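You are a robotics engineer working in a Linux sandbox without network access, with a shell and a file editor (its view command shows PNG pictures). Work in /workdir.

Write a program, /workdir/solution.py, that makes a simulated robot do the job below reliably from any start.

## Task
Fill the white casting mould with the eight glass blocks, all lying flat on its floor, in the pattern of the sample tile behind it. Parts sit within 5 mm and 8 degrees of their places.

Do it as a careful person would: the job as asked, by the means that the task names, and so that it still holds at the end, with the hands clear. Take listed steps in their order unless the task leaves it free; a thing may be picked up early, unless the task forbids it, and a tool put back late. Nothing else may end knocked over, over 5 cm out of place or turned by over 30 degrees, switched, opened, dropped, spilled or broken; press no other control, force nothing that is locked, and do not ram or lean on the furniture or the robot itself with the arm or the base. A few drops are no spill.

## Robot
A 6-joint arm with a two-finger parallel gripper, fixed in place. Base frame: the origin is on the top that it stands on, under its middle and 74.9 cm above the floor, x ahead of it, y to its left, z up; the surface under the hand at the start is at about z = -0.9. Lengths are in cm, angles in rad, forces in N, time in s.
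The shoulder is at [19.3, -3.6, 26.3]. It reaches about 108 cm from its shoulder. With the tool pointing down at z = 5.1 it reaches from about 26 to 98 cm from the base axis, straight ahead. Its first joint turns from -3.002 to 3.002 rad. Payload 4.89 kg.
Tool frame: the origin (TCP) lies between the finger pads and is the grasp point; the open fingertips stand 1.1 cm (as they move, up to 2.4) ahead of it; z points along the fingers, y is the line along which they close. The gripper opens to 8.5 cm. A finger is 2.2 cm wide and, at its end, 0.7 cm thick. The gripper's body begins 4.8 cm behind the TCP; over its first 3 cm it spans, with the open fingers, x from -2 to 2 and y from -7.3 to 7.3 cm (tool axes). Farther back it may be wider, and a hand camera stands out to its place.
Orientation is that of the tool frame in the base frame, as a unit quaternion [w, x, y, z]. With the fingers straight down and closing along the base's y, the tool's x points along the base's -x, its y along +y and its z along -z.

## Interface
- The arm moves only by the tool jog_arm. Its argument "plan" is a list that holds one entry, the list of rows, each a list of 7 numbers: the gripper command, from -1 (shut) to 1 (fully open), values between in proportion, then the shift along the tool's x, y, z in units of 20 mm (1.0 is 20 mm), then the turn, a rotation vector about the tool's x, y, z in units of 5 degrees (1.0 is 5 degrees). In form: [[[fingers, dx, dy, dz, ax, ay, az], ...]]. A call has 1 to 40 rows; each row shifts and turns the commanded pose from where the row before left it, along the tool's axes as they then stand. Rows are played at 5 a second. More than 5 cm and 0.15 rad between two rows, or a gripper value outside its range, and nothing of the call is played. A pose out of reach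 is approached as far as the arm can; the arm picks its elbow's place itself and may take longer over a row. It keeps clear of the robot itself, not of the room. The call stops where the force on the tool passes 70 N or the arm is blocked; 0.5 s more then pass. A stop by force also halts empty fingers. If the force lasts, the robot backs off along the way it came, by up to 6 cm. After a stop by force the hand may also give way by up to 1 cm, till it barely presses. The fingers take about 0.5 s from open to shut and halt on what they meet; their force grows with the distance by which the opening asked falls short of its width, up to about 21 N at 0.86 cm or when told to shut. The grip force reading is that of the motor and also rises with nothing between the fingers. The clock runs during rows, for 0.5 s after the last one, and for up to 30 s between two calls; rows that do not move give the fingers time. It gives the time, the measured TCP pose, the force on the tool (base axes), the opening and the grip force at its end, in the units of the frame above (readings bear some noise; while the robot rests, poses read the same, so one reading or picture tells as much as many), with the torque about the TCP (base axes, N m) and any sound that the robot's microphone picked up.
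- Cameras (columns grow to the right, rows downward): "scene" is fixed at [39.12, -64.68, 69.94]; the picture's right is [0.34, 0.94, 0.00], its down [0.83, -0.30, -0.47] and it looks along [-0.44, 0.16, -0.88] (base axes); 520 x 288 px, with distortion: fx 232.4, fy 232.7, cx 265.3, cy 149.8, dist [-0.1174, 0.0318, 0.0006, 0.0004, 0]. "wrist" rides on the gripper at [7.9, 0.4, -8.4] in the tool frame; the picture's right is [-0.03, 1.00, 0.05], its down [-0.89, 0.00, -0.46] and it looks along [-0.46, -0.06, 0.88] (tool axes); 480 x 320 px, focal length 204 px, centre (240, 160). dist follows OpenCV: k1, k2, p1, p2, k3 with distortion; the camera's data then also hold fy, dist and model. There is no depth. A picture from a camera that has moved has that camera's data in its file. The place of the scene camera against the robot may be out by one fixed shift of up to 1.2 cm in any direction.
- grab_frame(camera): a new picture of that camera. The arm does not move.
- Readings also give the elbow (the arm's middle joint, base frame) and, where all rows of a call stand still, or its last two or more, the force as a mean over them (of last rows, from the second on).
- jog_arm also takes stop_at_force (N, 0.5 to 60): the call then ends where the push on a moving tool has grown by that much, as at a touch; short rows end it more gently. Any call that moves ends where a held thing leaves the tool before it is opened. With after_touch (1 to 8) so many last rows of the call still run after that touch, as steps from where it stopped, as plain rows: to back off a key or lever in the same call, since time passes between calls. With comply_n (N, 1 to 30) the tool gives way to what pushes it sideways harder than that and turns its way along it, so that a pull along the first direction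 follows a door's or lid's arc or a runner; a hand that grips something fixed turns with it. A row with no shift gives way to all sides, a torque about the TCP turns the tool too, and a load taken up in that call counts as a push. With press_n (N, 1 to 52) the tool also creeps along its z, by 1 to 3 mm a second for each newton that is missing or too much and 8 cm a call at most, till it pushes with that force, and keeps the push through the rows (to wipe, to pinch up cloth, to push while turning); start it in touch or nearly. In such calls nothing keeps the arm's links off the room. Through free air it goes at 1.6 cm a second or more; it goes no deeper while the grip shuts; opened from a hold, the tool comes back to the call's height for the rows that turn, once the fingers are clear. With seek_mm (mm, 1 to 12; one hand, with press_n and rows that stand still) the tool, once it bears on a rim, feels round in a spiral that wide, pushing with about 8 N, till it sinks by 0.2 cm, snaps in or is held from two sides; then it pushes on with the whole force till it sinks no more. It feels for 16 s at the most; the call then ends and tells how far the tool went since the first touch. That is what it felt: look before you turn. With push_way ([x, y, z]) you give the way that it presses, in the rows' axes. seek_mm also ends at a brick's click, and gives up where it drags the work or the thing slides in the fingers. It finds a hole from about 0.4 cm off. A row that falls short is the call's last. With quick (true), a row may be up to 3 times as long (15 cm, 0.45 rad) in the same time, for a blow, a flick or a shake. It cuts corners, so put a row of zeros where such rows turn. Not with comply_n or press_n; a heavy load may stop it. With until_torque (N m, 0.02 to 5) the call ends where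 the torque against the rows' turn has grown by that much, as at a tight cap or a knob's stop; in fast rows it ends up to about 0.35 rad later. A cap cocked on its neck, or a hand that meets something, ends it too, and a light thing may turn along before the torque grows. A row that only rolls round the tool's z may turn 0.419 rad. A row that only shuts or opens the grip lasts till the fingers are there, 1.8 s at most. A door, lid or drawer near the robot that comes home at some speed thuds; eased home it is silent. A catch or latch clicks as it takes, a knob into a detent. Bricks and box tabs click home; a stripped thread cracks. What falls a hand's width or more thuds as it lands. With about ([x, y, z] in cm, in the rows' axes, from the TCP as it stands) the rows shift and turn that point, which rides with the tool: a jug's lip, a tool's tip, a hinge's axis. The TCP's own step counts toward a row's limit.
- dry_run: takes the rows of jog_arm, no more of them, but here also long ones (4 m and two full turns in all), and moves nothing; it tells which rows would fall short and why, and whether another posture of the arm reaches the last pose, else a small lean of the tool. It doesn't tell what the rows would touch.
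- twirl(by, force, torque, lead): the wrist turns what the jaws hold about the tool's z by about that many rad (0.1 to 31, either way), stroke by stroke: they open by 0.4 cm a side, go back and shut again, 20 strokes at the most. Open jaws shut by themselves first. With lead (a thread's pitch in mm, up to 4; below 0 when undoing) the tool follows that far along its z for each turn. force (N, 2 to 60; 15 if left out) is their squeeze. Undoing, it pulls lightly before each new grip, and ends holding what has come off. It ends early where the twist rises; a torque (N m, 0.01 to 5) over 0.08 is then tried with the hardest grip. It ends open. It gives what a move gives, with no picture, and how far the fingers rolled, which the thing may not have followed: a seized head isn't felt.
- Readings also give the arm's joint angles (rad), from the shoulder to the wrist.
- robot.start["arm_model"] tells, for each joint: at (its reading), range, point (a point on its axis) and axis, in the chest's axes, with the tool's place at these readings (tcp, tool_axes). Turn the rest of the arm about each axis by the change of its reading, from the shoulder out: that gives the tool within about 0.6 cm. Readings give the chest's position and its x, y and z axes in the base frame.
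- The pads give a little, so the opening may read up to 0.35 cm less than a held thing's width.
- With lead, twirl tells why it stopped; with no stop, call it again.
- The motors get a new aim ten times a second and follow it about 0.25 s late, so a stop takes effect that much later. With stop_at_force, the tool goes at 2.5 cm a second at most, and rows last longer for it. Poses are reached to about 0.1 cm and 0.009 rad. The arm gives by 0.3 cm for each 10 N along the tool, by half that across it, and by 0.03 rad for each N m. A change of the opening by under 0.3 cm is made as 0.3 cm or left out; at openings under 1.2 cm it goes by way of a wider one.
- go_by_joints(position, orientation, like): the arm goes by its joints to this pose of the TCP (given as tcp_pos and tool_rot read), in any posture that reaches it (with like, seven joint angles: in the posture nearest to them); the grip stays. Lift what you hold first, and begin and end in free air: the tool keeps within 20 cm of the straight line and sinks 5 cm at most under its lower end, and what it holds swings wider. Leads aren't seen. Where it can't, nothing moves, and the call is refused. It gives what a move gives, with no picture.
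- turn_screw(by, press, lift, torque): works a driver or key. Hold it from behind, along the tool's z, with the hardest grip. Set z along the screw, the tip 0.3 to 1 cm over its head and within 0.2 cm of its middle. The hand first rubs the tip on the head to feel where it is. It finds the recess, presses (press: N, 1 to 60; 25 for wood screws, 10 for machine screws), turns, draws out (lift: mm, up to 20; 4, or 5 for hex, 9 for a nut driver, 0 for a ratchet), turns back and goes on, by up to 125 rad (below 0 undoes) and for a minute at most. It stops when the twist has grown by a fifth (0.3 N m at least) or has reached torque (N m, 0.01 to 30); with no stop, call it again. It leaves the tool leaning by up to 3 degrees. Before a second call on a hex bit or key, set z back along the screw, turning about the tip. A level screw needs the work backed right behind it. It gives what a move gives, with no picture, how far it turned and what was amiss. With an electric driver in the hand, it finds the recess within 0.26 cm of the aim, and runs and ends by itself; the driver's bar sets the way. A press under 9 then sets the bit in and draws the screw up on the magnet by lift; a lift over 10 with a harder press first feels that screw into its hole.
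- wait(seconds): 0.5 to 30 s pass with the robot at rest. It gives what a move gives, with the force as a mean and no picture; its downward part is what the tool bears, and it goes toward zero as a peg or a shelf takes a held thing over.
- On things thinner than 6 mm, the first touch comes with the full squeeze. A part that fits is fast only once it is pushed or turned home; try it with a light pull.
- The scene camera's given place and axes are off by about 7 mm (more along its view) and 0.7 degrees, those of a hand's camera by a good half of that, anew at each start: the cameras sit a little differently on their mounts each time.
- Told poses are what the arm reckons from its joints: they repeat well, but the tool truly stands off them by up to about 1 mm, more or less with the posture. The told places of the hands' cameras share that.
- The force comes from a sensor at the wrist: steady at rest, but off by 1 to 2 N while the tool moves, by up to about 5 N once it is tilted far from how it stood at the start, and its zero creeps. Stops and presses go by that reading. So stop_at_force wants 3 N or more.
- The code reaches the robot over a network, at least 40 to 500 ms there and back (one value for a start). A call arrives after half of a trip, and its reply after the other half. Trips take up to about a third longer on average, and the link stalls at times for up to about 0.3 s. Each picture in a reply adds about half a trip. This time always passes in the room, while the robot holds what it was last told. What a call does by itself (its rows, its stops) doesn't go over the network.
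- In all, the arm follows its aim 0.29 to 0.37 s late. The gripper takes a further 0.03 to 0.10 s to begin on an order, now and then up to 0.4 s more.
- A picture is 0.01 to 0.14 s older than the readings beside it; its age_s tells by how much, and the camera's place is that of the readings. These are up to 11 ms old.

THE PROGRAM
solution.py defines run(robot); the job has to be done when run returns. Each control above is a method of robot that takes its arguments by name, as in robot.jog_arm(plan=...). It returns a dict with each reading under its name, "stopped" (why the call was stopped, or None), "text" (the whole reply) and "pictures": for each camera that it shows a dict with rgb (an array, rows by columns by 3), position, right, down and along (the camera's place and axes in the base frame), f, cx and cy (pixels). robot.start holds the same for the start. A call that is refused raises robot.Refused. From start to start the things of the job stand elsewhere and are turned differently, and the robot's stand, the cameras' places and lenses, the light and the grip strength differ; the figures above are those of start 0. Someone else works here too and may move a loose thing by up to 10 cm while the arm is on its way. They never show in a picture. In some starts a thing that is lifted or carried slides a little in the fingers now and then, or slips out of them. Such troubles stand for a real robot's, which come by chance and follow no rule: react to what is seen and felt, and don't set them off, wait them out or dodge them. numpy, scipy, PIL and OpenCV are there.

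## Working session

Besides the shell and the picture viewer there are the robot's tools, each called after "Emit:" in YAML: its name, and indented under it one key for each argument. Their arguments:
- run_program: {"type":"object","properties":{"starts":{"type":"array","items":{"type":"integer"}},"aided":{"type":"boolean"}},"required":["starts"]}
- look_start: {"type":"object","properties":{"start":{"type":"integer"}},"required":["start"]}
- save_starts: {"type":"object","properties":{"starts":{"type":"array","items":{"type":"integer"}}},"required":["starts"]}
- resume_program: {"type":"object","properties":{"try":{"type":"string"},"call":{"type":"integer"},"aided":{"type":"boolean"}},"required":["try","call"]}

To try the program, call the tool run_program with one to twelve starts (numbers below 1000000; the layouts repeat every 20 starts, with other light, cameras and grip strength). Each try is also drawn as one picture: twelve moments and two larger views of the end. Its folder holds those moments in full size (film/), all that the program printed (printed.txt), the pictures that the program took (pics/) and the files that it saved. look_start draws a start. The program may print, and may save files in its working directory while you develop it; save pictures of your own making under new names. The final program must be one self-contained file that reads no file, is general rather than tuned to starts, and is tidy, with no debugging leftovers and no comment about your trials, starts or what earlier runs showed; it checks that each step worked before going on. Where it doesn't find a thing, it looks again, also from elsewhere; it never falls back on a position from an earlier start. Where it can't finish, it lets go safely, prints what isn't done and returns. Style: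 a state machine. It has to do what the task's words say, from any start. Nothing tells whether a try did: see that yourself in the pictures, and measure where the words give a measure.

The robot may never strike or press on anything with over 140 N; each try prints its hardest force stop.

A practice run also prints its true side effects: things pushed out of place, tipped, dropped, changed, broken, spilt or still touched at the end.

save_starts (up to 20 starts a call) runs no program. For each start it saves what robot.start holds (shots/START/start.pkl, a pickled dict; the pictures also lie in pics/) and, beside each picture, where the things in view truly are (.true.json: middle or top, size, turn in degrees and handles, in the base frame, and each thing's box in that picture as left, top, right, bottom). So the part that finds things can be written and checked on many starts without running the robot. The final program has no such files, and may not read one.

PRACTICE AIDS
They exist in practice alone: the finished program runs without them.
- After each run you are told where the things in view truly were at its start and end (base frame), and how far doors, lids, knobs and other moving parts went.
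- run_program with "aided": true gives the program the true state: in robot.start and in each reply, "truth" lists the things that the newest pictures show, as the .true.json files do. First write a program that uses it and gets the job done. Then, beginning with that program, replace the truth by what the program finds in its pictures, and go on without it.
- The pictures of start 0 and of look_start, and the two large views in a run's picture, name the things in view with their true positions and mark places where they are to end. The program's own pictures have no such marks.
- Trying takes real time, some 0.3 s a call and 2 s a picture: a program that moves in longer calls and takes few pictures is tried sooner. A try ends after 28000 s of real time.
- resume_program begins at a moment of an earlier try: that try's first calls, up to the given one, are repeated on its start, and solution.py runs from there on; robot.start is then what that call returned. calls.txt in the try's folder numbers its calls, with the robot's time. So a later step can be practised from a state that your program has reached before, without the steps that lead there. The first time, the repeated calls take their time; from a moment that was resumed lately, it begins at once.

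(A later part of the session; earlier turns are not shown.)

Emit:
run_program:
  starts: [200,201,202,203,204,205,206,207,208,209,210,211]

```text
start 200: the program ran to its end; ended at 468 s after 313 calls; force stops 0; side effects: none; picture: runs/027_start200/film.png
truly, at the start (base frame, cm): casting mould middle [20.6, -54.4, 0.2], turned -108.0 degrees; blue glass block middle [30.0, -23.1, 0.1], turned -31.0 degrees; teal glass block middle [25.5, -77.1, 0.1], turned 52.0 degrees; green glass block middle [9.8, -39.5, 0.1], turned -99.0 degrees; orange glass block middle [15.1, -76.1, 0.1], turned -120.0 degrees; yellow glass block middle [25.7, -40.5, 0.1], turned -39.0 degrees; purple glass block middle [7.1, -62.9, 0.1], turned -153.0 degrees; red glass block middle [19.1, -67.2, 0.1], turned -82.0 degrees; black glass block middle [43.8, -38.0, 0.1], turned 18.0 degrees; powder stock jar middle [-10.1, -70.0, 4.9], turned -75.0 degrees; powder stock jar middle [9.4, -92.7, 4.9], turned -43.0 degrees
truly, at the end (base frame, cm): casting mould middle [18.4, -53.6, 0.2], turned -114.0 degrees; blue glass block middle [16.5, -49.1, 1.4], turned -114.0 degrees; teal glass block middle [14.9, -51.8, 1.4], turned -114.0 degrees; green glass block middle [13.3, -55.3, 1.4], turned -114.0 degrees; orange glass block middle [19.6, -51.4, 1.4], turned -115.0 degrees; yellow glass block middle [17.4, -55.7, 1.4], turned -115.0 degrees; purple glass block middle [23.5, -51.9, 1.4], turned -115.0 degrees; red glass block middle [22.0, -55.2, 1.4], turned -114.0 degrees; black glass block middle [20.5, -58.6, 1.4], turned -114.0 degrees; sample board middle [45.9, -53.0, 7.0], turned -119.0 degrees; powder stock jar middle [-10.1, -70.0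, 4.9], turned -75.0 degrees; powder stock jar middle [9.4, -92.7, 4.9], turned -43.0 degrees
All eight blocks lie in the mould.

start 201: the program ran to its end; ended at 404 s after 296 calls; force stops 0; side effects: none; picture: runs/027_start201/film.png
truly, at the start (base frame, cm): casting mould middle [39.8, -50.4, 1.1], turned 48.0 degrees; blue glass block middle [29.2, -25.5, 1.0], turned 28.0 degrees; teal glass block middle [54.8, -63.6, 1.0], turned 76.0 degrees; green glass block middle [20.1, -33.5, 1.0], turned -74.0 degrees; orange glass block middle [52.4, -76.2, 1.0], turned 25.0 degrees; yellow glass block middle [37.9, -29.8, 1.0], turned -71.0 degrees; purple glass block middle [26.7, -64.9, 1.0], turned 105.0 degrees; red glass block middle [46.7, -64.9, 1.0], turned -158.0 degrees; black glass block middle [44.4, -23.4, 1.0], turned -175.0 degrees; kitchen roll middle [29.0, -81.8, 11.4], turned -35.0 degrees
truly, at the end (base frame, cm): casting mould middle [39.8, -50.4, 1.1], turned 48.0 degrees; blue glass block middle [34.1, -51.0, 2.4], turned -43.0 degrees; teal glass block middle [36.8, -53.4, 2.4], turned -42.0 degrees; green glass block middle [39.8, -56.2, 2.4], turned -42.0 degrees; orange glass block middle [37.9, -48.5, 2.4], turned -42.0 degrees; yellow glass block middle [41.5, -52.0, 2.4], turned -42.0 degrees; purple glass block middle [39.8, -44.5, 2.4], turned -42.0 degrees; red glass block middle [42.7, -47.2, 2.4], turned -42.0 degrees; black glass block middle [45.7, -49.9, 2.4], turned -42.0 degrees; sample board middle [64.1, -45.2, 8.5], turned -57.0 degrees; kitchen roll middle [29.0, -81.8, 11.4], turned -35.0 degrees; powder stock jar middle [60.1, -88.8, 5.7], turned -25.0 degrees
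truly, parts that move: small spray bottle trigger turns from 0 (shut) to 20 (open) degrees: -0 at the start, -0 to -0 on the way, -0 at the end
All eight blocks lie in the mould.

start 202: the program ran to its end; ended at 456 s after 316 calls; force stops 0; side effects: none; picture: runs/027_start202/film.png
truly, at the start (base frame, cm): casting mould middle [48.5, -35.9, 0.2], turned -72.0 degrees; blue glass block middle [39.1, -9.9, 0.1], turned -11.0 degrees; teal glass block middle [65.5, -48.7, 0.1], turned 81.0 degrees; green glass block middle [43.9, -22.2, 0.1], turned -7.0 degrees; orange glass block middle [71.2, -58.5, 0.1], turned 10.0 degrees; yellow glass block middle [57.9, -21.2, 0.1], turned 128.0 degrees; purple glass block middle [48.8, -53.0, 0.1], turned -64.0 degrees; red glass block middle [67.5, -31.9, 0.1], turned 96.0 degrees; black glass block middle [57.2, -8.8, 0.1], turned 177.0 degrees
truly, at the end (base frame, cm): casting mould middle [48.5, -35.9, 0.2], turned -72.0 degrees; blue glass block middle [43.6, -33.8, 1.4], turned -72.0 degrees; teal glass block middle [44.6, -36.9, 1.4], turned -72.0 degrees; green glass block middle [45.8, -40.5, 1.4], turned -72.0 degrees; orange glass block middle [47.7, -33.6, 1.4], turned -72.0 degrees; yellow glass block middle [49.1, -37.9, 1.4], turned -71.0 degrees; purple glass block middle [51.1, -31.1, 1.4], turned -72.0 degrees; red glass block middle [52.3, -34.7, 1.4], turned -72.0 degrees; black glass block middle [53.4, -38.2, 1.4], turned -72.0 degrees; sample board middle [72.8, -15.9, 7.1], turned -65.0 degrees
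All eight blocks lie in the mould.

start 203: the program ran to its end; ended at 444 s after 301 calls; force stops 0; side effects: none; picture: runs/027_start203/film.png
truly, at the start (base frame, cm): casting mould middle [67.6, -18.4, 0.9], turned -28.0 degrees; blue glass block middle [42.7, -4.0, 0.8], turned 10.0 degrees; teal glass block middle [89.5, -17.0, 0.8], turned 102.0 degrees; green glass block middle [56.1, -26.4, 0.8], turned -46.0 degrees; orange glass block middle [96.2, -27.7, 0.8], turned -75.0 degrees; yellow glass block middle [54.8, -4.9, 0.8], turned -3.0 degrees; purple glass block middle [78.9, -36.9, 0.8], turned -81.0 degrees; red glass block middle [81.3, -21.5, 0.8], turned -85.0 degrees; black glass block middle [50.1, 5.3, 0.8], turned -150.0 degrees; clay pot middle [32.9, 7.6, 2.0], turned -39.0 degrees; blue glass puck middle [38.3, 24.2, 0.4], turned -38.0 degrees; pen pot middle [61.7, 31.4, 4.1], turned -177.0 degrees; sample board middle [77.9, 1.3, 8.8], turned -18.0 degrees; support bar middle [26.3, 19.0, 0.2], turned 66.0 degrees; support bar middle [21.6, 23.9, 0.2], turned 55.0 degrees
truly, at the end (base frame, cm): casting mould middle [67.7, -18.4, 0.9], turned -28.0 degrees; blue glass block middle [61.9, -20.5, 2.3], turned -28.0 degrees; teal glass block middle [65.4, -22.4, 2.3], turned -28.0 degrees; green glass block middle [69.2, -24.4, 2.3], turned -28.0 degrees; orange glass block middle [65.1, -17.1, 2.3], turned -28.0 degrees; yellow glass block middle [69.8, -19.4, 2.3], turned -29.0 degrees; purple glass block middle [66.0, -12.3, 2.3], turned -28.0 degrees; red glass block middle [69.8, -14.3, 2.3], turned -28.0 degrees; black glass block middle [73.6, -16.3, 2.3], turned -28.0 degrees; sample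 board middle [77.9, 1.3, 8.8], turned -18.0 degrees; kitchen roll middle [87.6, -51.9, 11.1], turned -111.0 degrees
All eight blocks lie in the mould.

start 204: the program ran to its end; ended at 536 s after 316 calls; force stops 0; side effects: none; picture: runs/027_start204/film.png
truly, at the start (base frame, cm): casting mould middle [32.6, -58.8, 0.3], turned -80.0 degrees; blue glass block middle [34.1, -43.2, 0.2], turned 16.0 degrees; teal glass block middle [46.8, -75.9, 0.2], turned 122.0 degrees; green glass block middle [16.9, -56.1, 0.2], turned 22.0 degrees; orange glass block middle [44.4, -90.1, 0.2], turned -119.0 degrees; yellow glass block middle [43.4, -49.9, 0.2], turned -77.0 degrees; purple glass block middle [13.7, -73.5, 0.2], turned -92.0 degrees; red glass block middle [36.0, -74.7, 0.2], turned -51.0 degrees; black glass block middle [44.5, -38.7, 0.2], turned -174.0 degrees
truly, at the end (base frame, cm): casting mould middle [32.6, -58.8, 0.3], turned -80.0 degrees; blue glass block middle [28.0, -56.0, 1.5], turned -81.0 degrees; teal glass block middle [28.6, -59.3, 1.5], turned -80.0 degrees; green glass block middle [29.2, -63.1, 1.5], turned -80.0 degrees; orange glass block middle [32.2, -56.3, 1.5], turned -80.0 degrees; yellow glass block middle [33.0, -60.9, 1.5], turned -81.0 degrees; purple glass block middle [36.0, -54.4, 1.5], turned -81.0 degrees; red glass block middle [36.6, -58.1, 1.5], turned -80.0 degrees; black glass block middle [37.3, -61.9, 1.5], turned -80.0 degrees; sample board middle [57.0, -58.3, 7.3], turned -72.0 degrees
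All eight blocks lie in the mould.

start 205: the program ran to its end; ended at 454 s after 304 calls; force stops 0; side effects: none; picture: runs/027_start205/film.png
truly, at the start (base frame, cm): casting mould middle [22.8, -54.9, 0.2], turned -99.0 degrees; blue glass block middle [29.0, -24.0, 0.1], turned -72.0 degrees; teal glass block middle [28.5, -73.2, 0.1], turned -56.0 degrees; green glass block middle [7.7, -41.1, 0.1], turned -178.0 degrees; orange glass block middle [28.5, -82.2, 0.1], turned -141.0 degrees; yellow glass block middle [26.7, -35.9, 0.1], turned -41.0 degrees; purple glass block middle [5.7, -58.9, 0.1], turned -140.0 degrees; red glass block middle [20.5, -69.8, 0.1], turned -85.0 degrees; black glass block middle [36.2, -32.6, 0.1], turned 136.0 degrees
truly, at the end (base frame, cm): casting mould middle [22.9, -54.9, 0.2], turned -99.0 degrees; blue glass block middle [19.3, -50.6, 1.5], turned -99.0 degrees; teal glass block middle [18.7, -54.1, 1.5], turned -99.0 degrees; green glass block middle [18.1, -58.0, 1.5], turned -99.0 degrees; orange glass block middle [23.2, -52.6, 1.5], turned -100.0 degrees; yellow glass block middle [22.6, -57.2, 1.5], turned -98.0 degrees; purple glass block middle [27.6, -51.7, 1.5], turned -99.0 degrees; red glass block middle [26.9, -55.6, 1.5], turned -99.0 degrees; black glass block middle [26.4, -59.4, 1.5], turned -99.0 degrees; sample board middle [47.9, -54.3, 7.4], turned -120.0 degrees
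All eight blocks lie in the mould.

start 206: the program ran to its end; ended at 534 s after 380 calls; force stops 0; side effects: none; picture: runs/027_start206/film.png
truly, at the start (base frame, cm): casting mould middle [25.6, -63.8, 0.8], turned -94.0 degrees; blue glass block middle [39.0, -36.6, 0.7], turned -66.0 degrees; teal glass block middle [42.0, -82.3, 0.7], turned 98.0 degrees; green glass block middle [9.8, -52.1, 0.7], turned -84.0 degrees; orange glass block middle [36.6, -92.1, 0.7], turned 39.0 degrees; yellow glass block middle [28.0, -47.3, 0.7], turned -119.0 degrees; purple glass block middle [12.4, -69.0, 0.7], turned -51.0 degrees; red glass block middle [29.4, -80.2, 0.7], turned -102.0 degrees; black glass block middle [38.3, -49.9, 0.7], turned 163.0 degrees; powder stock jar middle [-7.3, -59.8, 5.3], turned -17.0 degrees
truly, at the end (base frame, cm): casting mould middle [25.7, -63.8, 0.8], turned -93.0 degrees; blue glass block middle [21.5, -59.7, 2.1], turned -93.0 degrees; teal glass block middle [21.3, -63.6, 2.1], turned -93.0 degrees; green glass block middle [21.0, -67.5, 2.1], turned -93.0 degrees; orange glass block middle [25.9, -61.1, 2.1], turned -93.0 degrees; yellow glass block middle [25.6, -66.2, 2.1], turned -93.0 degrees; purple glass block middle [30.3, -60.0, 2.1], turned -93.0 degrees; red glass block middle [30.1, -64.1, 2.1], turned -94.0 degrees; black glass block middle [29.9, -68.2, 2.1], turned -93.0 degrees; sample board middle [50.0, -63.6, 8.5], turned -76.0 degrees; powder stock jar middle [-7.3, -59.8, 5.3], turned -17.0 degrees; kitchen roll middle [57.8, -87.8, 11.0], turned 16.0 degrees
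All eight blocks lie in the mould.

start 207: the program ran to its end; ended at 485 s after 316 calls; force stops 0; side effects: none; picture: runs/027_start207/film.png
truly, at the start (base frame, cm): casting mould middle [21.7, -58.4, 0.2], turned -96.0 degrees; blue glass block middle [21.9, -43.6, 0.1], turned -22.0 degrees; teal glass block middle [42.0, -73.9, 0.1], turned 111.0 degrees; green glass block middle [9.5, -49.3, 0.1], turned -34.0 degrees; orange glass block middle [21.4, -77.5, 0.1], turned 89.0 degrees; yellow glass block middle [31.5, -44.0, 0.1], turned -68.0 degrees; purple glass block middle [15.0, -69.0, 0.1], turned 62.0 degrees; red glass block middle [29.7, -74.9, 0.1], turned -22.0 degrees; black glass block middle [39.8, -45.5, 0.1], turned 137.0 degrees; blue glass puck middle [45.2, -11.8, 0.0], turned -133.0 degrees; pen pot middle [56.6, -28.2, 3.8], turned 91.0 degrees; clay pot middle [30.8, -14.5, 1.4], turned -102.0 degrees; support bar middle [33.9, -0.7, -0.2], turned -6.0 degrees; support bar middle [32.5, 4.9, -0.2], turned -5.0 degrees; sample board middle [53.0, -56.7, 7.1], turned -70.0 degrees
truly, at the end (base frame, cm): casting mould middle [21.8, -58.3, 0.2], turned -96.0 degrees; blue glass block middle [18.2, -54.4, 1.4], turned -96.0 degrees; teal glass block middle [17.9, -57.8, 1.4], turned -96.0 degrees; green glass block middle [17.5, -61.5, 1.4], turned -96.0 degrees; orange glass block middle [22.1, -55.9, 1.4], turned -96.0 degrees; yellow glass block middle [21.6, -60.4, 1.4], turned -96.0 degrees; purple glass block middle [26.1, -55.1, 1.4], turned -96.0 degrees; red glass block middle [25.7, -58.6, 1.4], turned -96.0 degrees; black glass block middle [25.3, -62.4, 1.4], turned -96.0 degrees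; sample board middle [53.0, -56.7, 7.1], turned -70.0 degrees; powder stock jar middle [44.0, -89.1, 4.9], turned 104.0 degrees
All eight blocks lie in the mould.

start 208: the program ran to its end; ended at 470 s after 313 calls; force stops 0; side effects: none; picture: runs/027_start208/film.png
truly, at the start (base frame, cm): casting mould middle [39.2, -50.8, 1.1], turned -77.0 degrees; blue glass block middle [45.5, -18.1, 1.0], turned -79.0 degrees; teal glass block middle [55.7, -67.3, 1.0], turned 12.0 degrees; green glass block middle [31.0, -35.9, 1.0], turned 48.0 degrees; orange glass block middle [63.7, -72.8, 1.0], turned -77.0 degrees; yellow glass block middle [42.1, -33.0, 1.0], turned -62.0 degrees; purple glass block middle [32.2, -69.4, 1.0], turned -36.0 degrees; red glass block middle [45.9, -68.6, 1.0], turned -70.0 degrees; black glass block middle [55.0, -24.0, 1.0], turned 158.0 degrees
truly, at the end (base frame, cm): casting mould middle [39.1, -50.8, 1.1], turned -77.0 degrees; blue glass block middle [34.2, -48.1, 2.4], turned -77.0 degrees; teal glass block middle [35.0, -51.6, 2.4], turned -77.0 degrees; green glass block middle [35.8, -55.4, 2.4], turned -77.0 degrees; orange glass block middle [38.5, -48.2, 2.4], turned -76.0 degrees; yellow glass block middle [39.7, -53.0, 2.4], turned -77.0 degrees; purple glass block middle [42.4, -45.9, 2.4], turned -77.0 degrees; red glass block middle [43.3, -49.8, 2.4], turned -77.0 degrees; black glass block middle [44.2, -53.6, 2.4], turned -77.0 degrees; sample board middle [59.6, -41.4, 8.5], turned -82.0 degrees
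All eight blocks lie in the mould.

start 209: the program ran to its end; ended at 497 s after 328 calls; force stops 0; side effects: none; picture: runs/027_start209/film.png
truly, at the start (base frame, cm): casting mould middle [34.1, -58.6, 1.2], turned -97.0 degrees; blue glass block middle [37.3, -31.1, 1.1], turned -38.0 degrees; teal glass block middle [55.0, -71.1, 1.1], turned -116.0 degrees; green glass block middle [22.1, -50.5, 1.1], turned -70.0 degrees; orange glass block middle [42.3, -82.1, 1.1], turned -11.0 degrees; yellow glass block middle [35.0, -42.4, 1.1], turned -28.0 degrees; purple glass block middle [32.5, -78.9, 1.1], turned -121.0 degrees; red glass block middle [41.7, -73.2, 1.1], turned -66.0 degrees; black glass block middle [47.9, -38.6, 1.1], turned -127.0 degrees
truly, at the end (base frame, cm): casting mould middle [34.1, -58.6, 1.2], turned -97.0 degrees; blue glass block middle [30.1, -54.0, 2.6], turned -97.0 degrees; teal glass block middle [29.6, -57.7, 2.6], turned -98.0 degrees; green glass block middle [29.1, -62.1, 2.6], turned -98.0 degrees; orange glass block middle [34.5, -55.9, 2.6], turned -97.0 degrees; yellow glass block middle [33.8, -61.1, 2.6], turned -98.0 degrees; purple glass block middle [39.2, -55.0, 2.6], turned -97.0 degrees; red glass block middle [38.6, -59.2, 2.6], turned -97.0 degrees; black glass block middle [38.1, -63.4, 2.6], turned -98.0 degrees; sample board middle [54.9, -54.0, 9.1], turned -99.0 degrees; powder stock jar middle [20.0, -91.5, 5.7], turned -134.0 degrees
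All eight blocks lie in the mould.

start 210: the program ran to its end; ended at 779 s after 475 calls; force stops 0; side effects: none; picture: runs/027_start210/film.png
truly, at the start (base frame, cm): casting mould middle [62.2, -34.6, 0.2], turned -62.0 degrees; blue glass block middle [48.0, -21.4, 0.1], turned 17.0 degrees; teal glass block middle [83.5, -45.5, 0.1], turned -44.0 degrees; green glass block middle [38.9, -30.2, 0.1], turned -108.0 degrees; orange glass block middle [72.3, -59.5, 0.1], turned -110.0 degrees; yellow glass block middle [56.0, -19.0, 0.1], turned -22.0 degrees; purple glass block middle [51.2, -52.1, 0.1], turned -107.0 degrees; red glass block middle [69.3, -48.7, 0.1], turned -43.0 degrees; black glass block middle [72.4, -10.4, 0.1], turned 167.0 degrees; blue glass puck middle [47.2, 11.7, 0.1], turned -85.0 degrees; pen pot middle [69.5, 4.4, 4.1], turned 104.0 degrees; clay pot middle [34.0, 2.4, 1.7], turned -111.0 degrees; powder stock jar middle [40.9, -8.2, 4.9], turned 179.0 degrees; support bar middle [29.2, 11.0, -0.2], turned 35.0 degrees; leaflet middle [40.7, 45.4, 13.5], turned -55.0 degrees; support bar middle [27.0, 17.6, -0.2], turned 37.0 degrees
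truly, at the end (base frame, cm): casting mould middle [52.8, -37.7, 0.2], turned -62.0 degrees; blue glass block middle [47.7, -36.5, 1.4], turned -62.0 degrees; teal glass block middle [49.2, -39.4, 1.4], turned -62.0 degrees; green glass block middle [50.9, -42.7, 1.4], turned -62.0 degrees; orange glass block middle [51.7, -35.7, 1.4], turned -62.0 degrees; yellow glass block middle [53.8, -39.7, 1.4], turned -62.0 degrees; purple glass block middle [54.5, -32.7, 1.4], turned -62.0 degrees; red glass block middle [56.2, -35.9, 1.4], turned -62.0 degrees; black glass block middle [57.9, -38.9, 1.4], turned -62.0 degrees; sample board middle [79.3, -20.1, 7.0], turned -66.0 degrees; powder stock jar middle [40.9, -8.2, 4.9], turned 179.0 degrees
All eight blocks lie in the mould.

start 211: the program ran to its end; ended at 554 s after 366 calls; force stops 0; side effects: none; picture: runs/027_start211/film.png
truly, at the start (base frame, cm): casting mould middle [23.5, -64.5, 1.0], turned -102.0 degrees; blue glass block middle [31.9, -39.5, 0.9], turned -52.0 degrees; teal glass block middle [30.4, -80.5, 0.9], turned 54.0 degrees; green glass block middle [17.7, -48.0, 0.9], turned -106.0 degrees; orange glass block middle [37.6, -93.8, 0.9], turned -58.0 degrees; yellow glass block middle [42.1, -59.2, 0.9], turned -70.0 degrees; purple glass block middle [21.4, -82.8, 0.9], turned -130.0 degrees; red glass block middle [36.7, -68.7, 0.9], turned 127.0 degrees; black glass block middle [45.6, -44.5, 0.9], turned 142.0 degrees; kitchen roll middle [1.6, -68.9, 11.4], turned 124.0 degrees
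truly, at the end (base frame, cm): casting mould middle [23.5, -64.5, 1.0], turned -102.0 degrees; blue glass block middle [20.3, -60.1, 2.2], turned -102.0 degrees; teal glass block middle [19.5, -63.5, 2.2], turned -102.0 degrees; green glass block middle [18.8, -67.1, 2.2], turned -102.0 degrees; orange glass block middle [24.1, -62.0, 2.2], turned -102.0 degrees; yellow glass block middle [23.1, -66.6, 2.2], turned -102.0 degrees; purple glass block middle [28.2, -61.7, 2.2], turned -102.0 degrees; red glass block middle [27.4, -65.3, 2.2], turned -102.0 degrees; black glass block middle [26.6, -69.0, 2.2], turned -102.0 degrees; kitchen roll middle [1.6, -68.9, 11.4], turned 124.0 degrees; small spray bottle middle [46.3, -83.7, 10.6], turned 157.0 degrees; small spray bottle trigger middle [48.9, -84.9, 17.1], turned to -0.0 degrees (shut 0.0, open 20.0); sample board middle [54.8, -63.6, 7.9], turned -65.0 degrees
truly, parts that move: small spray bottle trigger turns from 0 (shut) to 20 (open) degrees: -0 at the start, -0 to -0 on the way, -0 at the end
All eight blocks lie in the mould.
```

View /workdir/runs/027_start201/film.png

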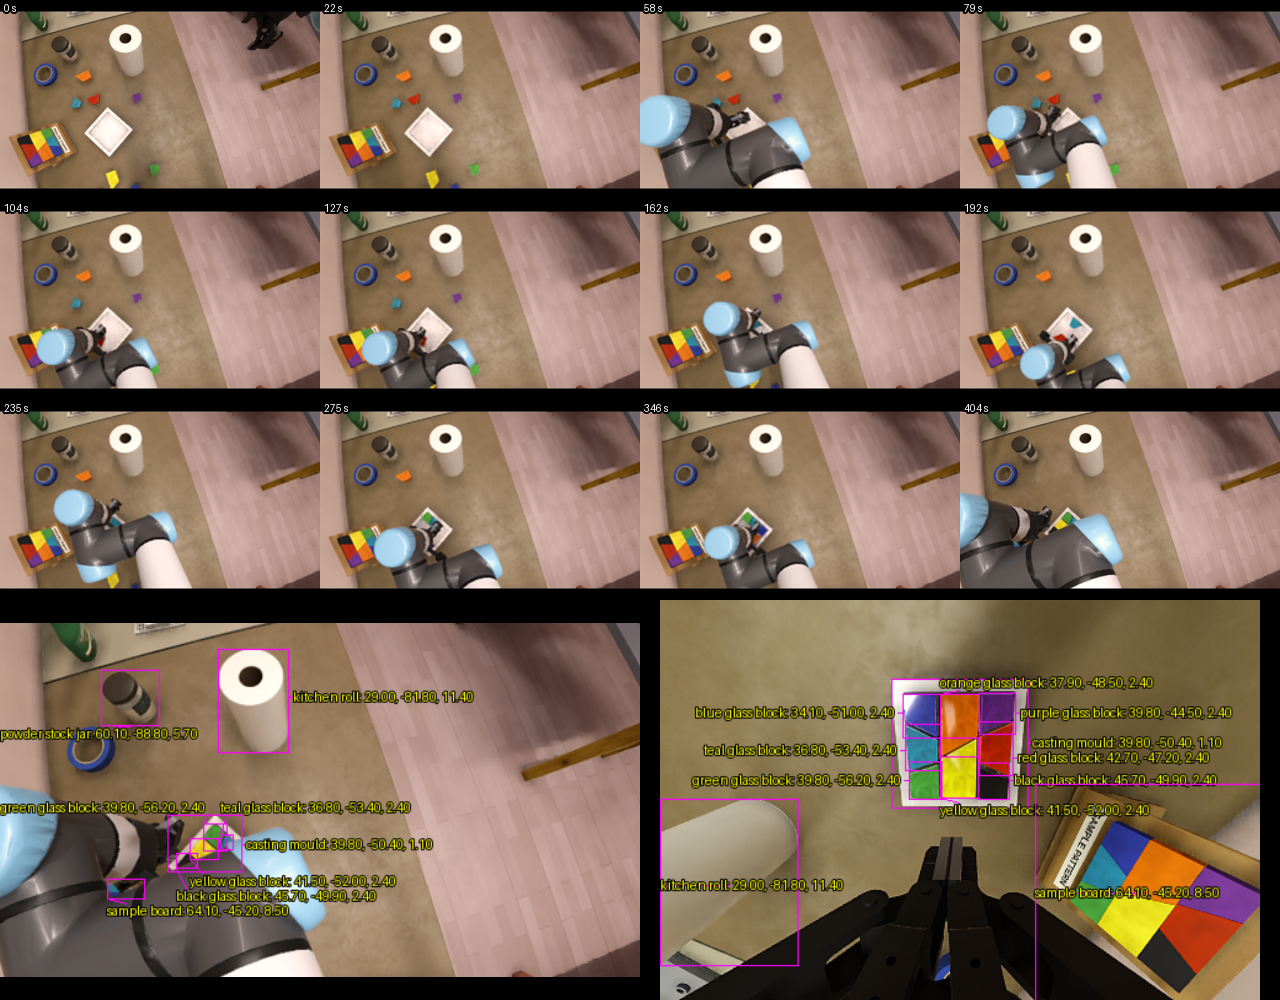

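```bash
cd /workdir && cat dev/sum.py; sed -n 620,1250p solution.py
```

```text
import sys,glob,pickle,re,collections
import numpy as np
np.set_printoptions(precision=2,suppress=True,linewidth=200)
P=dict(blue=(2.4,1.9),teal=(5.8,1.9),green=(9.7,1.9),orange=(3.5,6),yellow=(8.3,6),purple=(2.2,10.1),red=(6,10.1),black=(9.8,10.1))
for d in sorted(sum((glob.glob(f'/workdir/runs/{a}*') for a in sys.argv[1:]),[]),key=lambda d:(d.split('_start')[0],int(re.findall(r'start(\d+)',d)[0]))):
    try: L=open(d+'/log.txt').read().split('\n')
    except OSError: print(d,'no log'); continue
    st=collections.Counter(l.split()[1] for l in L if l[:1].isdigit())
    seat=[float(l.split()[-1]) for l in L if l.startswith('  gauge T')]
    pat=[max(map(float,re.findall(r'[\d.]+',l))) for l in L if l.startswith('  pattern')]
    base=dict(look_about=1,find_mould=1,survey=1,read_sample=1,take_stock=1,study_sample=1,measure_mould=1,approach=8,grasp=8,carry=8,insert=8,inspect=8,gauge=8,withdraw=1)
    s=d.split('/')[-1]+' '+' '.join(f'{k}:{v}' for k,v in st.items() if k!='choose' and v!=base.get(k))+f' pat{pat} proud {sum(l.startswith("  gauge False") for l in L)}'
    if seat: s+=' gauge %.2f..%.2f'%(min(seat),max(seat))+' KEY'*any(l.startswith('  KEY') for l in L)
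    start,calls=pickle.load(open(d+'/rec.pkl','rb')); T={}
    for n,k,o in calls:
        for t in o.get('truth',[]) if n=='grab_frame' else []: T[t['name']]=t
    if T:
        m=T['casting mould']; k=m['size'][0]/15.2; b=[T[c+' glass block'] for c in P]
        y=m['yaw']+90*round((b[6]['yaw']-m['yaw'])/90); a=np.radians(y); R=np.array([[np.cos(a),-np.sin(a)],[np.sin(a),np.cos(a)]])
        e=[np.linalg.norm((np.array(t['centre'][:2])-m['centre'][:2])@R-(np.array(P[c])-6)*k) for c,t in zip(P,b)]
        s+=' | err %.2f yaw %d tilt %d dz %.1f'%(max(e),max(abs((t['yaw']-y+180)%360-180) for t in b),max(t['tilt'] for t in b),np.ptp([t['centre'][2] for t in b]))
    print(s,'#%d'%len(calls))
def four_corners(mask):
    """The pixels at the four corners that add most to a mask's area."""
    outline = hull(np.argwhere(mask)[:, ::-1])
    while len(outline) > 4:
        sides = np.stack([np.roll(outline, shift, 0) - outline for shift in (-1, 1)], 1)
        outline = np.delete(outline, np.abs(np.linalg.det(sides)).argmin(), 0)
    return outline.astype(int)


def squared_up(outline):
    """A cell with its nearly level or upright sides made so."""
    normals, _ = side_lines(outline)
    straight = np.abs(normals).max(1) > np.cos(np.radians(6))
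    normals[straight] = np.round(normals[straight])
    return outline_of(normals, (normals * (outline + np.roll(outline, -1, 0)) / 2).sum(1))


def read_pattern(view, tile):
    """The four-sided cell of each colour on a tile of side 1, or None if they don't fill it."""
    points = grid(tile.pos, 0.49 * tile.side, 0.06, *tile.rot.T[:2])
    cores = [ndimage.binary_opening(view.sample(mask, points) > 0.5, iterations=4) for mask in tile_cells(view)]
    if not np.any(cores, (1, 2)).all():
        return None
    owner = np.argmin([ndimage.distance_transform_edt(~largest_part(core)) for core in cores], 0)
    pattern = {}
    for index, colour in enumerate(COLOURS):
        corners = four_corners(owner == index)
        rough = ((points[corners[:, 1], corners[:, 0]] - tile.pos) @ tile.rot[:, :2]).ravel()
        on_rim = np.abs(rough) > 0.46 * tile.side
        rough[on_rim] = np.sign(rough[on_rim]) * tile.side / 2
        x, _ = fit_edges([view.softened(view.rgb)], lambda x: tile.pos + x.reshape(4, 2) @ tile.rot[:, :2].T,
                         outline_edges, rough, 0.5 * ~on_rim, (4, 3, 2, 1.5))
        pattern[colour] = squared_up(x.reshape(4, 2) / tile.side)
    area = sum(cv2.contourArea(cell.astype(np.float32)) for cell in pattern.values())
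    overlap = -min(gap(*pair) for pair in combinations(pattern.values(), 2))
    return pattern if abs(area - 1) < 0.007 and overlap < 0.012 else None


# ---------------------------------------------------------------- the blocks

def block_homes(pattern, mould):
    """Each block where it belongs, in the mould's frame. Its parallel sides run along its own x."""
    homes = {}
    height = BLOCK_HEIGHT * mould.side
    for colour, cell in pattern.items():
        normals, offsets = side_lines(cell * PATTERN_SIDE * mould.side)
        outline = outline_of(normals, offsets - BLOCK_PLAY)
        across = normals[(normals * np.roll(normals, 2, 0)).sum(1).argmin()]
        rot = turn(wrap(bearing(across) - np.pi / 2, np.pi) * UP)
        middle = at_height(centroid(outline), mould.height / 2 - MOULD_DEPTH * mould.side + height / 2)
        homes[colour] = Solid((outline - middle[:2]) @ rot[:2, :2], height, middle, rot)
    return homes


@lru_cache(16)
def block_evidence(view, colour):
    """How much each pixel looks like this block: its top, its side over the table, its side over the mould.

    The top may glare; a side may be dark, or pale where it mirrors the mould.
    """
    glare = (view.rgb > np.minimum(1.05 * view.camera.white, 245)).all(2).astype(np.float32)
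    glare, dark = cv2.dilate(glare, np.ones((3, 3), np.uint8)), ramp(view.hsv()[2], 0.4, 0.3)
    lit = view.glass(colour)
    top = np.maximum(lit, 0.65 * glare)
    return (top, np.max([top, 0.85 * view.glass(colour, shaded=True), 0.6 * dark], 0),
            np.max([lit, 0.85 * view.glass(colour, pale=True), 0.45 * dark, 0.5 * glare], 0))


def likeness(views, colour, block, others):
    """How well the block's silhouette is filled with its colour and is not surrounded by it, up to 1."""
    scores, weights = [], []
    shadows = 0.25 * (colour == "black")
    for view in views:
        free, behind = ~view.mask(view.hand, 3), view.depth(others)
        inside = free & (view.depth([block]) < behind)
        around = free & view.mask([block.grown(0.6)], 2) & ~view.mask([block], 2)
        if inside.sum() > 30 and around.any() and view.covers(view.project(block.corners())).sum() >= 6:
            top, over_table, over_mould = block_evidence(view, colour)
            filled = np.maximum(top, np.where(np.isfinite(behind), over_mould, over_table))[inside].mean()
            scores.append(filled - 2 * max((top[around] > 0.7).mean() - shadows, 0))
            weights.append(inside.sum())
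    return np.average(scores, weights=weights) if scores else 0.0


def fit_block(views, block, spread, reaches, others):
    """Fit a block's pose to the edges; spread is for its shift along, then its turn about, the base's axes."""
    def posed(x, shape=block.grown(-BLOCK_BEVEL)):
        return shape.moved(x[:3], x[3:] @ block.rot)

    x, support = fit_edges(views, lambda x: posed(x).corners(), lambda x, view: posed(x).edges_seen(view.eye),
                           np.zeros(6), spread, reaches, others)
    return posed(x, block), support


def nearest_views(views, point):
    def remoteness(view):
        hidden = not view.covers(view.project(point), 20) or any(s.grown(0.8).hides(view.eye, point) for s in view.hand)
        return length(view.eye - point) + 100 * hidden
    return sorted(views, key=remoteness)[:3]


def colour_spots(views, colour, centre, radius, levels):
    """The likeliest places of a lump of this colour, at some levels over a patch round a point."""
    step = 0.4
    points = np.array([grid(centre + level * UP, radius + 5, step) for level in levels])
    core, disc = (stencil(SQUARE * side, step, 5) for side in (3, 9))
    layers = np.array([view.sample(np.mean(block_evidence(view, colour)[:2], 0), np.vstack(points)) for view in views])
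    evidence = (np.nansum(layers, 0) + 0.05) / (np.isfinite(layers).sum(0) + 0.2)
    lumps = np.array([match(level, core, disc - core) for level in evidence.reshape(points.shape[:3])])
    peaks = (lumps == ndimage.maximum_filter(lumps, 13)) & (lumps > max(0.15, 0.4 * lumps.max()))
    return points[peaks][np.argsort(-lumps[peaks])[:3]]


def silhouette_scorer(view, colour, shape, spot, others):
    """A function that tells, for many poses at once, by how many cm2 the block's silhouette fits its colour."""
    distance = length(spot - view.eye)
    _, over_table, over_mould = block_evidence(view, colour)
    behind = view.depth(others) - distance
    gain = np.where(np.isfinite(behind), over_mould, over_table) - 0.45
    gain *= np.where(gain < 0, ramp(behind, -1.5, 1.0), 1) * ~view.mask(view.hand, 3)
    sums = np.pad(np.cumsum(gain, 1) - gain / 2, ((1, 1), (0, 0))).astype(np.float32)
    sums -= sums.take([int(view.project(spot)[0])], 1, mode="clip")
    normals, offsets = shape.planes()
    share = np.linspace(1 / 16, 15 / 16, 8)[:, None]

    def score(corners, pos, rots):
        facing = ((view.eye - pos)[:, None] @ rots)[:, 0] @ normals.T > offsets
        sense = facing[:, EDGES[:, 3]].astype(int) - facing[:, EDGES[:, 2]]
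        first, last = np.moveaxis(view.project(corners)[:, EDGES[:, :2]], 2, 0)
        along = (first[:, :, None] + share * (last - first)[:, :, None] + [0, 1]).reshape(len(pos), -1, 2)
        values = cv2.remap(sums, along.astype(np.float32), None, cv2.INTER_LINEAR, borderMode=cv2.BORDER_REPLICATE)
        area = (sense * values.reshape(*sense.shape, -1).mean(2) * (last - first)[..., 1]).sum(1)
        return area * (distance / view.focal[0]) ** 2
    return score


def rough_poses(views, colour, home, spot, table, others, flat):
    """Poses of the block near a spot, flat or any way up, found by hill climbing from many sides."""
    rng = np.random.default_rng(0)
    shape = replace(home, pos=np.zeros(3), rot=np.eye(3))
    scorers = [silhouette_scorer(view, colour, shape, spot, others) for view in views]
    nearby = [table_solid(table)] + [other for other in others if room_round(spot[None], [other]) < 5]

    def score(pos, rots):
        corners = pos[:, None] + shape.corners() @ np.swapaxes(rots, 1, 2)
        fit = np.mean([scorer(corners, pos, rots) for scorer in scorers], 0)
        if flat:
            return fit
        rims = np.concatenate([corners, corners[:, EDGES[:, :2]].mean(2)], 1)
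        return fit + 3 * np.minimum(room_round(rims, nearby) + 0.15, 0)

    rots = Rotation.from_rotvec(np.radians(np.arange(0, 360, 10))[:, None] * UP).as_matrix()
    if not flat:
        rots = np.vstack([rots, Rotation.from_quat(rng.normal(size=(220, 4))).as_matrix()])
    pos = np.tile(spot, (len(rots), 1))
    best = score(pos, rots)
    for size in np.geomspace(1, 0.1, 40 if flat else 120):
        step = size * rng.normal(size=(len(pos), 6)) * ([0.6, 0.6, 0, 0, 0, 0.15] if flat else [0.4] * 3 + [0.2] * 3)
        new_pos, new_rots = pos + step[:, :3], Rotation.from_rotvec(step[:, 3:]).as_matrix() @ rots
        trial = score(new_pos, new_rots)
        better = trial > best
        pos[better], rots[better], best[better] = new_pos[better], new_rots[better], trial[better]
    poses = []
    for index in np.argsort(-best)[:(best > 0.75 * best.max()).sum()]:
        if len(poses) < 8 and all(length(turn_vector(rots[index] @ pose.rot.T)) > 0.3 for pose in poses):
            poses.append(replace(home, pos=pos[index], rot=rots[index]))
    return poses


def rested(block, table, others):
    """The block with its lowest face laid level on whatever is under it."""
    normals, _ = block.planes()
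    block = replace(block, rot=turn(turn_between(normals[normals[:, 2].argmin()], -UP)) @ block.rot)
    level = max([table] + [other.top for other in others if gap(block.footprint(), other.footprint()) < -0.35])
    return block.moved((level - block.bottom) * UP)


def is_round(views, block, others):
    """Whether a disc fits the edges better than the block does: then it is some other piece of glass."""
    circle = np.array([toward(angle) for angle in np.arange(10) * np.pi / 5])
    edges = (np.arange(10)[:, None] + [0, 1]) % 10, np.ones(10, bool)
    guess = [*at_height(block.pos, block.bottom + block.height), 0.53 * block.side]
    _, support = fit_edges(views, lambda x: x[:3] + x[3] * circle, lambda x, view: edges, guess, [0.5] * 4,
                           (5, 3, 2), others)
    return support > max(0.8, fit_block(views, block, np.zeros(6), (), others)[1] + 0.12)


def find_block(views, colour, home, centre, radius, others, flat):
    """The block within a radius of a point on the table, and how well the views bear it out, up to 2.

    If flat, it is only looked for lying on the table the right way up.
    """
    def merit(find):
        return find[1] - 0.015 * find[0].tilt - 0.005 * max(length(find[0].pos - centre) - 15, 0)

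    found = []
    for spot in colour_spots(views, colour, centre, radius, [home.height / 2] if flat else np.arange(1.0, 6.0)):
        near, fits = nearest_views(views, spot), []
        for block in rough_poses(near, colour, home, spot, centre[2], others, flat):
            if not flat:
                block, score = confirm_block(near, colour, block, others, flat=False)
                if any(gap(block.footprint(), other.footprint()) < 0.2 for other in others):
                    fits.append((block, score - 0.06))
                block = rested(block, centre[2], others)
            fits.append(confirm_block(near, colour, block, others, flat=True))
        if fits and not is_round(near, max(fits, key=merit)[0], others):
            found += fits
    return max(found, key=merit, default=(None, 0.0))


def confirm_block(views, colour, rough, others, flat):
    """The block fitted near a rough pose, and how well its edges and colour bear it out, up to 2."""
    spread = [0.3, 0.3, 0, 0, 0, 0.1] if flat else [0.3] * 3 + [0.1] * 3
    block, support = fit_block(views, rough, spread, (5, 3, 2), others)
    return block, support + likeness(views, colour, block, others)


# ---------------------------------------------------------------- the arm's shape, and room for it
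# A pose is six numbers: the TCP, the heading (where the hand's camera looks), and the lean of the
# tool about its own x and y.

SHOULDER = np.array([6.0, 0.0, 26.3])
UPPER_ARM, FOREARM, WRIST_OFFSET, WRIST_LINK, TOOL_LENGTH = 42.5, 39.2, 13.4, 10.0, 24.2
WRIST_RADIUS = 5.5
ROLL_LIMIT = 2.96
HAND_BALLS = np.array([  # x, y, z and radius in the tool frame: fingers, links, palm, stem, camera
    *[(0, y, 0.8, 1.5) for y in (-2.8, 2.8)], *[(0, y, -2.8, 2.0) for y in (-4, 4)],
    *[(0, y, -6.6, 2.3) for y in (-4.8, -2, 2, 4.8)], *[(0, 0, z, 4.4) for z in (-10.5, -15, -19.5)],
    *[(8.3, y, -9.8, 2.8) for y in (-1, 1)], (5.0, 0, -12.5, 2.5)])
LOAD_BALLS = np.array([(x, 0, 2.0, 2.4) for x in (-1.8, 1.8)])


def axes_of(pose):
    back = -toward(pose[3])
    return np.column_stack([back, np.cross(back, UP), -UP]) @ turn([pose[4], pose[5], 0])


def pose_of(pos, axes):
    """The pose with these tool axes, its heading taken within the roll range of the wrist."""
    swing = turn_between(-UP, axes[:, 2])
    upright = turn(-swing) @ axes
    swivel = arm_bearing(pos - TOOL_LENGTH * axes[:, 2])
    return np.r_[pos, swivel + wrap(bearing(-upright[:, 0]) - swivel), (swing @ upright)[:2]]


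def pointing(pos, heading, lean=0.0):
    return pose_of(pos, axes_of([0, 0, 0, heading, 0, lean]))
< truncated lines 270-352 >
...[..., :2] @ normals.T - offsets).max(-1) < 3] = 0
        heights = ndimage.grey_opening(heights, 3)
        heights = np.where(length(ground[..., :2]) < STAND_RADIUS, np.minimum(heights, STAND_HEIGHT), heights)
        ahead = np.cross(UP, tile.rot[:, 0])
        along, across = (ground - tile.pos) @ ahead, (ground - tile.pos) @ tile.rot[:, 0]
        easel = (np.abs(across) < 0.72 * tile.side) & (np.abs(along) < 0.68 * tile.side)
        slope = np.minimum(tile.pos[2] + along * np.tan(tile.tilt), tile.top + 1) - centre[2]
        heights = np.where(np.hypot(along, across) < tile.side, np.minimum(heights, slope.max()), heights)
        heights[easel] = np.maximum(slope, 0)[easel]
        self.distance = ndimage.distance_transform_edt(np.arange(ROOM_HEIGHT + 12)[:, None, None] >= heights) - 0.5

    def free(self, points):
        """How far each point is from the nearest thing."""
        cells = np.moveaxis((points - self.ground[0, 0])[..., ::-1], -1, 0)
        return ndimage.map_coordinates(self.distance, cells, order=1, mode="nearest")

    def clearance(self, pose, loaded):
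        """The room round the hand and the wrist. Want of it counts double for the wrist, which feels nothing."""
        balls = np.vstack([LOAD_BALLS, HAND_BALLS]) if loaded else HAND_BALLS
        hand = (self.free(pose[:3] + balls[:, :3] @ axes_of(pose).T) - balls[:, 3]).min()
        joints = wrist_points(pose)
        forearm = joints[2] + 10 * unit(SHOULDER + 10 * UP - joints[2])
        wrist = self.free(np.vstack([joints, (joints[1:] + joints[:-1]) / 2, forearm])).min() - WRIST_RADIUS
        return min(hand, wrist, 2 * wrist)


# ---------------------------------------------------------------- moving

def opening_command(opening):
    return float(np.clip(2 * opening / FULL_OPENING - 1, -1, 1))


def cheapest_first(options, extra):
    """From pairs of a cost and an option, the options in order of that cost plus an extra that is slow to find."""
    queue = [(cost, number, option, False) for number, (cost, option) in enumerate(options)]
    heapify(queue)
    while queue and np.isfinite(queue[0][0]):
        cost, number, option, complete = heappop(queue)
        if complete:
            yield option
        else:
            heappush(queue, (cost + extra(option), number, option, True))


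class Slipped(Exception):
    """The load has left the fingers."""


class Arm:
    """Moves the tool through poses, keeping track of the pose that the robot was last told."""

    def __init__(self, robot):
        self.robot = robot
        self.reading = robot.start
        self.aim = self.pose
        self.fingers = 1.0
        self.load = None        # what the fingers hold, in the tool frame
        self.camera = Camera()
        self.mounts = []
        self.room = None
        self.view_of(robot.start)

    @property
    def pose(self):
        axes = Rotation.from_quat(np.roll(self.reading["tool_rot"], -1)).as_matrix()
        return pose_of(np.array(self.reading["tcp_pos"], float), axes)

    @property
    def opening(self):
        return self.reading["grip_width"]

    @property
    def mount(self):
        """The told place and axes of the hand's camera in the tool frame, averaged over all readings."""
        mean = np.mean(self.mounts, 0)
        return mean[:, 0], Rotation.from_matrix(mean[:, 1:]).as_matrix()

    def view_of(self, reply):
        view = View(reply["pictures"]["wrist"], self.camera)
        self.mounts.append(axes_of(self.pose).T @ np.column_stack([view.told_eye - self.pose[:3], view.told_axes]))
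        view.hand = [part.carried(*self.tool_in(view)) for part in finger_solids(self.opening)]
        return view

    def tool_in(self, view):
        """The TCP and the tool's axes at the time of a view."""
        place, axes = self.mount
        rot = view.told_axes @ axes.T
        return view.told_eye - rot @ place, rot

    def load_at(self, pose):
        return self.load.carried(pose[:3], axes_of(pose))

    def look(self):
        return self.view_of(self.robot.grab_frame(camera="wrist"))

    def looking(self, eye, target):
        """The pose that puts the camera at a place, with a target in sight just short of the fingers."""
        place, axes = self.mount
        sight = target - eye
        lean = np.arccos(axes[2, 2]) - np.arccos(-unit(sight)[2]) - 0.12
        rot = axes_of([0, 0, 0, bearing(sight), 0, lean])
        return pose_of(eye - rot @ place, rot)

    def rows(self, poses):
        rows = []
        for a, b in zip([self.aim, *poses], poses):
            back = axes_of(a).T
            shift, twist = back @ (b - a)[:3], turn_vector(back @ axes_of(b))
            rows.append(np.r_[self.fingers, shift / 2, np.degrees(twist) / 5].tolist())
        return rows

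    def play(self, poses, **options):
        """Go through the poses, one to a row. False if the arm was stopped or fell short."""
        for first in range(0, len(poses), MAX_ROWS):
            chunk = poses[first:first + MAX_ROWS]
            self.reading = self.robot.jog_arm(plan=[self.rows(chunk)], **options)
            miss = self.pose - chunk[-1]
            arrived = not self.reading["stopped"] and length(miss[:3]) < 0.8 and length(miss[3:]) < 0.06
            self.aim = chunk[-1] + 0.25 * miss if arrived else self.pose
            if self.load is not None and self.opening < 0.8:
                raise Slipped
            if not arrived:
                return False
        return True

    def move(self, *waypoints, stride=3.0):
        return self.play(steps_along([self.aim, *waypoints], stride) + [waypoints[-1]])

    def feel(self, goal, force=5.0, stride=0.2):
        """Move slowly, and stop at a touch. True if the way was free."""
        return self.play(steps_along([self.aim, goal], stride, 0.03) + [goal], stop_at_force=force)

    def rise(self, height, stride=3.0):
        return self.move(shifted(self.aim, height * UP), stride=stride)

    def drag(self, goal):
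        """Move slowly while pressing lightly on what the fingers touch."""
        self.play([self.aim] * 3 + steps_along([self.aim, goal], 0.1, 0.03) + [goal] * 2, press_n=3)
        self.aim = self.pose

    def grip(self, opening):
        self.fingers = opening_command(opening)
        self.play([self.aim] * 3)

    def passable(self, waypoints):
        poses = steps_along([self.aim, *waypoints], 12.0, 0.5)[:MAX_ROWS - 1] + [waypoints[-1]]
        return "every row is in reach" in self.robot.dry_run(plan=[self.rows(poses)])["text"]

    def creep(self, waypoints):
        """Go a way where something may be near, and stop at a touch. True if the way was free."""
        return self.play(steps_along([self.aim, *waypoints], 1.0) + [waypoints[-1]], stop_at_force=8)

    def climb(self):
        """Go to cruising height, swinging toward the front no more than the robot's own body calls for."""
        for swing in np.arange(0, 0.4, 0.02):
            aside = np.r_[turn(-np.sign(self.aim[1]) * swing * UP) @ self.aim[:3], self.aim[3:]]
            top = shifted(aside, (CRUISE - aside[2]) * UP)
            for way in ([top], [aside, top]):
                if self.passable(way):
                    return self.creep(way)
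        return False

    def clearance(self, pose):
        return np.inf if self.room is None else self.room.clearance(pose, loaded=self.load is not None)

    def strain(self, pose):
        """How near a pose is to things, to the robot's back and to the end of its roll; infinite if it won't do."""
        poses = [pose, shifted(pose, 5 * UP)]
        if not all(map(in_reach, poses)) or roll(pose) > ROLL_LIMIT - 0.12:
            return np.inf
        clearance = min(map(self.clearance, poses))
        if clearance < -9:
            return np.inf
        backward = max(abs(arm_bearing(wrist_points(pose)[0])) - 1.85, 0)
        return 4 * max(MARGIN - clearance, 0) + 8 * max(-clearance, 0) + 12 * backward + 0.2 * roll(pose)

    def hanging(self, pose):
        """How far the fingers, their load, the camera or the wrist hang below the TCP at a pose."""
        middles, radii = bulk(pose)
        ahead = pose[2] - 2.6 if self.load is None else self.load_at(pose).bottom
        return pose[2] - min(ahead, *(middles[:, 2] - radii))

    def routes(self, goal, floor):
        """Ways to a pose that stay over a height, each with a cost for being high or roundabout."""
        start = self.aim
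        lowest = max(min(start[2], goal[2]), floor + max(map(self.hanging, np.linspace(start, goal, 7))))
        sideways = toward(bearing(goal - start) + np.pi / 2)
        for rise, detour, turned in product((0, 4, 9, 15, 24), (0, 7, -7, 14, -14, 22, -22), (0.5, 0.0, 1.0, None)):
            ends = [np.r_[pose[:2], max(pose[2], min(lowest + rise, CRUISE + 2)), pose[3:]] for pose in (start, goal)]
            ends = [shifted(end, -max(overreach(end), 0) * 1.3 * toward(bearing(end[:3] - SHOULDER))) for end in ends]
            middle = (ends[0] + ends[1])[:3] / 2 + detour * sideways
            shares = (0, 1) if turned is None else (turned,)
            bends = [np.r_[middle, start[3:] + share * (goal - start)[3:]] for share in shares]
            yield 2 * rise + abs(detour) + 3 * (turned != 0.5), [ends[0], *bends, ends[1], goal]

    def travel(self, goal, floor):
        """Go to a pose by the best way that is in reach and clear of the room's things; by feel where it is tight."""
        least = max(min(MARGIN, self.clearance(self.aim), self.clearance(goal)), -9) - MARGIN

        def room_along(way):
            poses = [*steps_along([self.aim, *way], 2.0, 0.2), goal]
            return np.array([self.clearance(pose) if overreach(pose) < 1.5 else -np.inf for pose in poses])

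        def tightness(way):
            room = room_along(way)
            return 2 * (np.maximum(MARGIN - room, 0) ** 2).sum() if room.min() > least else np.inf

        for way in islice(cheapest_first(self.routes(goal, floor), tightness), 8 * in_reach(goal)):
            if self.passable(way):
                return self.move(*way) if room_along(way).min() > 0.3 else self.creep(way)
        return False


# ---------------------------------------------------------------- grips and slots

@dataclass
class Grip:
    pose: np.ndarray
    held: Solid     # the block in the tool frame, once the fingers have shut on it
    width: float
    opening: float
    exact: bool     # square to the block and shallow, so that the block can go into the mould
    cost: float


@lru_cache(64)
def pad_points(inner, outer):
    """Points that fill the space which the fingers sweep between two openings, in the tool frame."""
    tip = fingertip(inner)
    sections = (0, 0.7), (0.5, 0.7), (1.1, 1.4), (2.2, 1.4), (3.5, 1.4)
    return np.array([(x, sign * y, tip - back) for back, thick in sections for x in np.linspace(-1.1, 1.1, 7)
                     for y in np.linspace(inner / 2 + 0.1, outer / 2 + thick, 5) for sign in (1, -1)])


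def mould_parts(mould):
    """The mould's floor and four walls."""
    outer, inner, rim = mould.side / 2, MOULD_INSIDE * mould.side / 2, mould.height / 2
    floor = box([-outer, -outer, -rim], [outer, outer, rim - MOULD_DEPTH * mould.side])
    wall = box([inner, -outer, -rim], [outer, outer, rim])
    walls = [wall.carried(np.zeros(3), turn(n * np.pi / 2 * UP)) for n in range(4)]
    return [part.carried(mould.pos, mould.rot) for part in [floor, *walls]]


def pinches(block):
    """Middle, direction and width, in the block's frame, of a pinch by its sides, its faces and its ends."""
    normals, offsets = side_lines(block.outline)
    xs = np.sort(block.outline[:, 0])
    middle_y = (block.outline[:, 1].min() + block.outline[:, 1].max()) / 2
    lowest, highest = xs[1] + 1.15 + 0.45 * (xs[1] - xs[0] > 0.3), xs[2] - 1.15 - 0.45 * (xs[3] - xs[2] > 0.3)
    x = np.clip(0, lowest, highest) if lowest < highest else (lowest + highest) / 2
    left, right = normals[:, 0].argmin(), normals[:, 0].argmax()
    along = unit(normals[right] - normals[left])
    across = along[::-1] * [1, -1]
    reach = [(offsets[i] + 1.1 * abs(normals[i] @ across)) / abs(normals[i] @ along) for i in (left, right)]
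    return {"sides": (np.array([x, middle_y, 0]), np.array([0.0, 1.0, 0.0]), block.side),
            "faces": (np.zeros(3), UP, block.height),
            "ends": (at_height(along * (reach[1] - reach[0]) / 2, 0), at_height(along, 0), sum(reach))}


def best_lean(held):
    """The lean of the tool that brings a held block nearest to the right way up, and the tilt that is left."""
    up = held.rot[:, 2]
    lean = np.array([-np.arcsin(np.clip(up[1], -0.35, 0.35)), np.arctan2(up[0], -up[2])])
    lean[1] = np.clip(lean[1] if lean[1] > -2.6 else np.pi, LEANS.min(), LEANS.max())
    return lean, held.carried(np.zeros(3), axes_of([0, 0, 0, 0, *lean])).tilt


def hand_is_clear(pose, obstacles):
    middles, radii = bulk(pose)
    return (room_round(middles[:, None], obstacles) > radii).all()


def grips(block, depth, obstacles):
    """The grips on a block that leave the hand clear of the obstacles; depth is that of an exact one, if any.

    In a skewed grip, the block turns square to the fingers as they shut.
    """
    found = []
    pads = np.array(list(product((-1.1, 0, 1.1), (10, -10), (0,))))
    normals, offsets = block.planes()
    obstacles = [thing for thing in obstacles if room_round(block.pos[None], [thing]) < 18]
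    for (kind, (middle, closing, width)), sign, lean, skew in product(pinches(block).items(), (1, -1), LEANS, SKEWS):
        middle, closing = block.pos + block.rot @ middle, sign * block.rot @ closing
        if abs(closing[2]) > 0.72:
            continue
        down = unit(closing * closing[2] - UP)
        square = np.column_stack([np.cross(closing, down), closing, down]) @ turn([0, lean, 0])
        axes = turn(skew * down) @ square
        span = 20 * (1 - block.entry(middle + pads @ axes.T, pads * [0, -1, 0] @ axes.T).min())
        rate = -normals @ square[:, 2]
        surface = ((offsets - normals @ middle)[rate > 1e-6] / rate[rate > 1e-6]).min()
        exact = kind == "sides" and lean == skew == 0 and depth is not None
        for bite, spare in product((depth,) if exact else (1.7, 1.4, 1.1, 0.9, 0.7, 0.5), (1.8, 1.2, 0.7)):
            ahead = bite - surface - fingertip(width)
            pos, held = middle + ahead * axes[:, 2], block.relative(middle + ahead * square[:, 2], square)
            opening = span + spare
            if opening <= FULL_OPENING and room_round(pos + pad_points(width, opening) @ axes.T, obstacles) > 0.12:
                cost = (1.8 - spare + 4 * length(turn_between(-UP, axes[:, 2])) + 3 * (kind == "ends") + 10 * abs(skew)
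                        + (0 if exact else 3 * (1.7 - bite)) + 12 * max(best_lean(held)[1] - 0.2, 0))
                found.append(Grip(pose_of(pos, axes), held, width, opening, exact, cost))
                break
    return [grip for grip in found if hand_is_clear(grip.pose, obstacles)]
```

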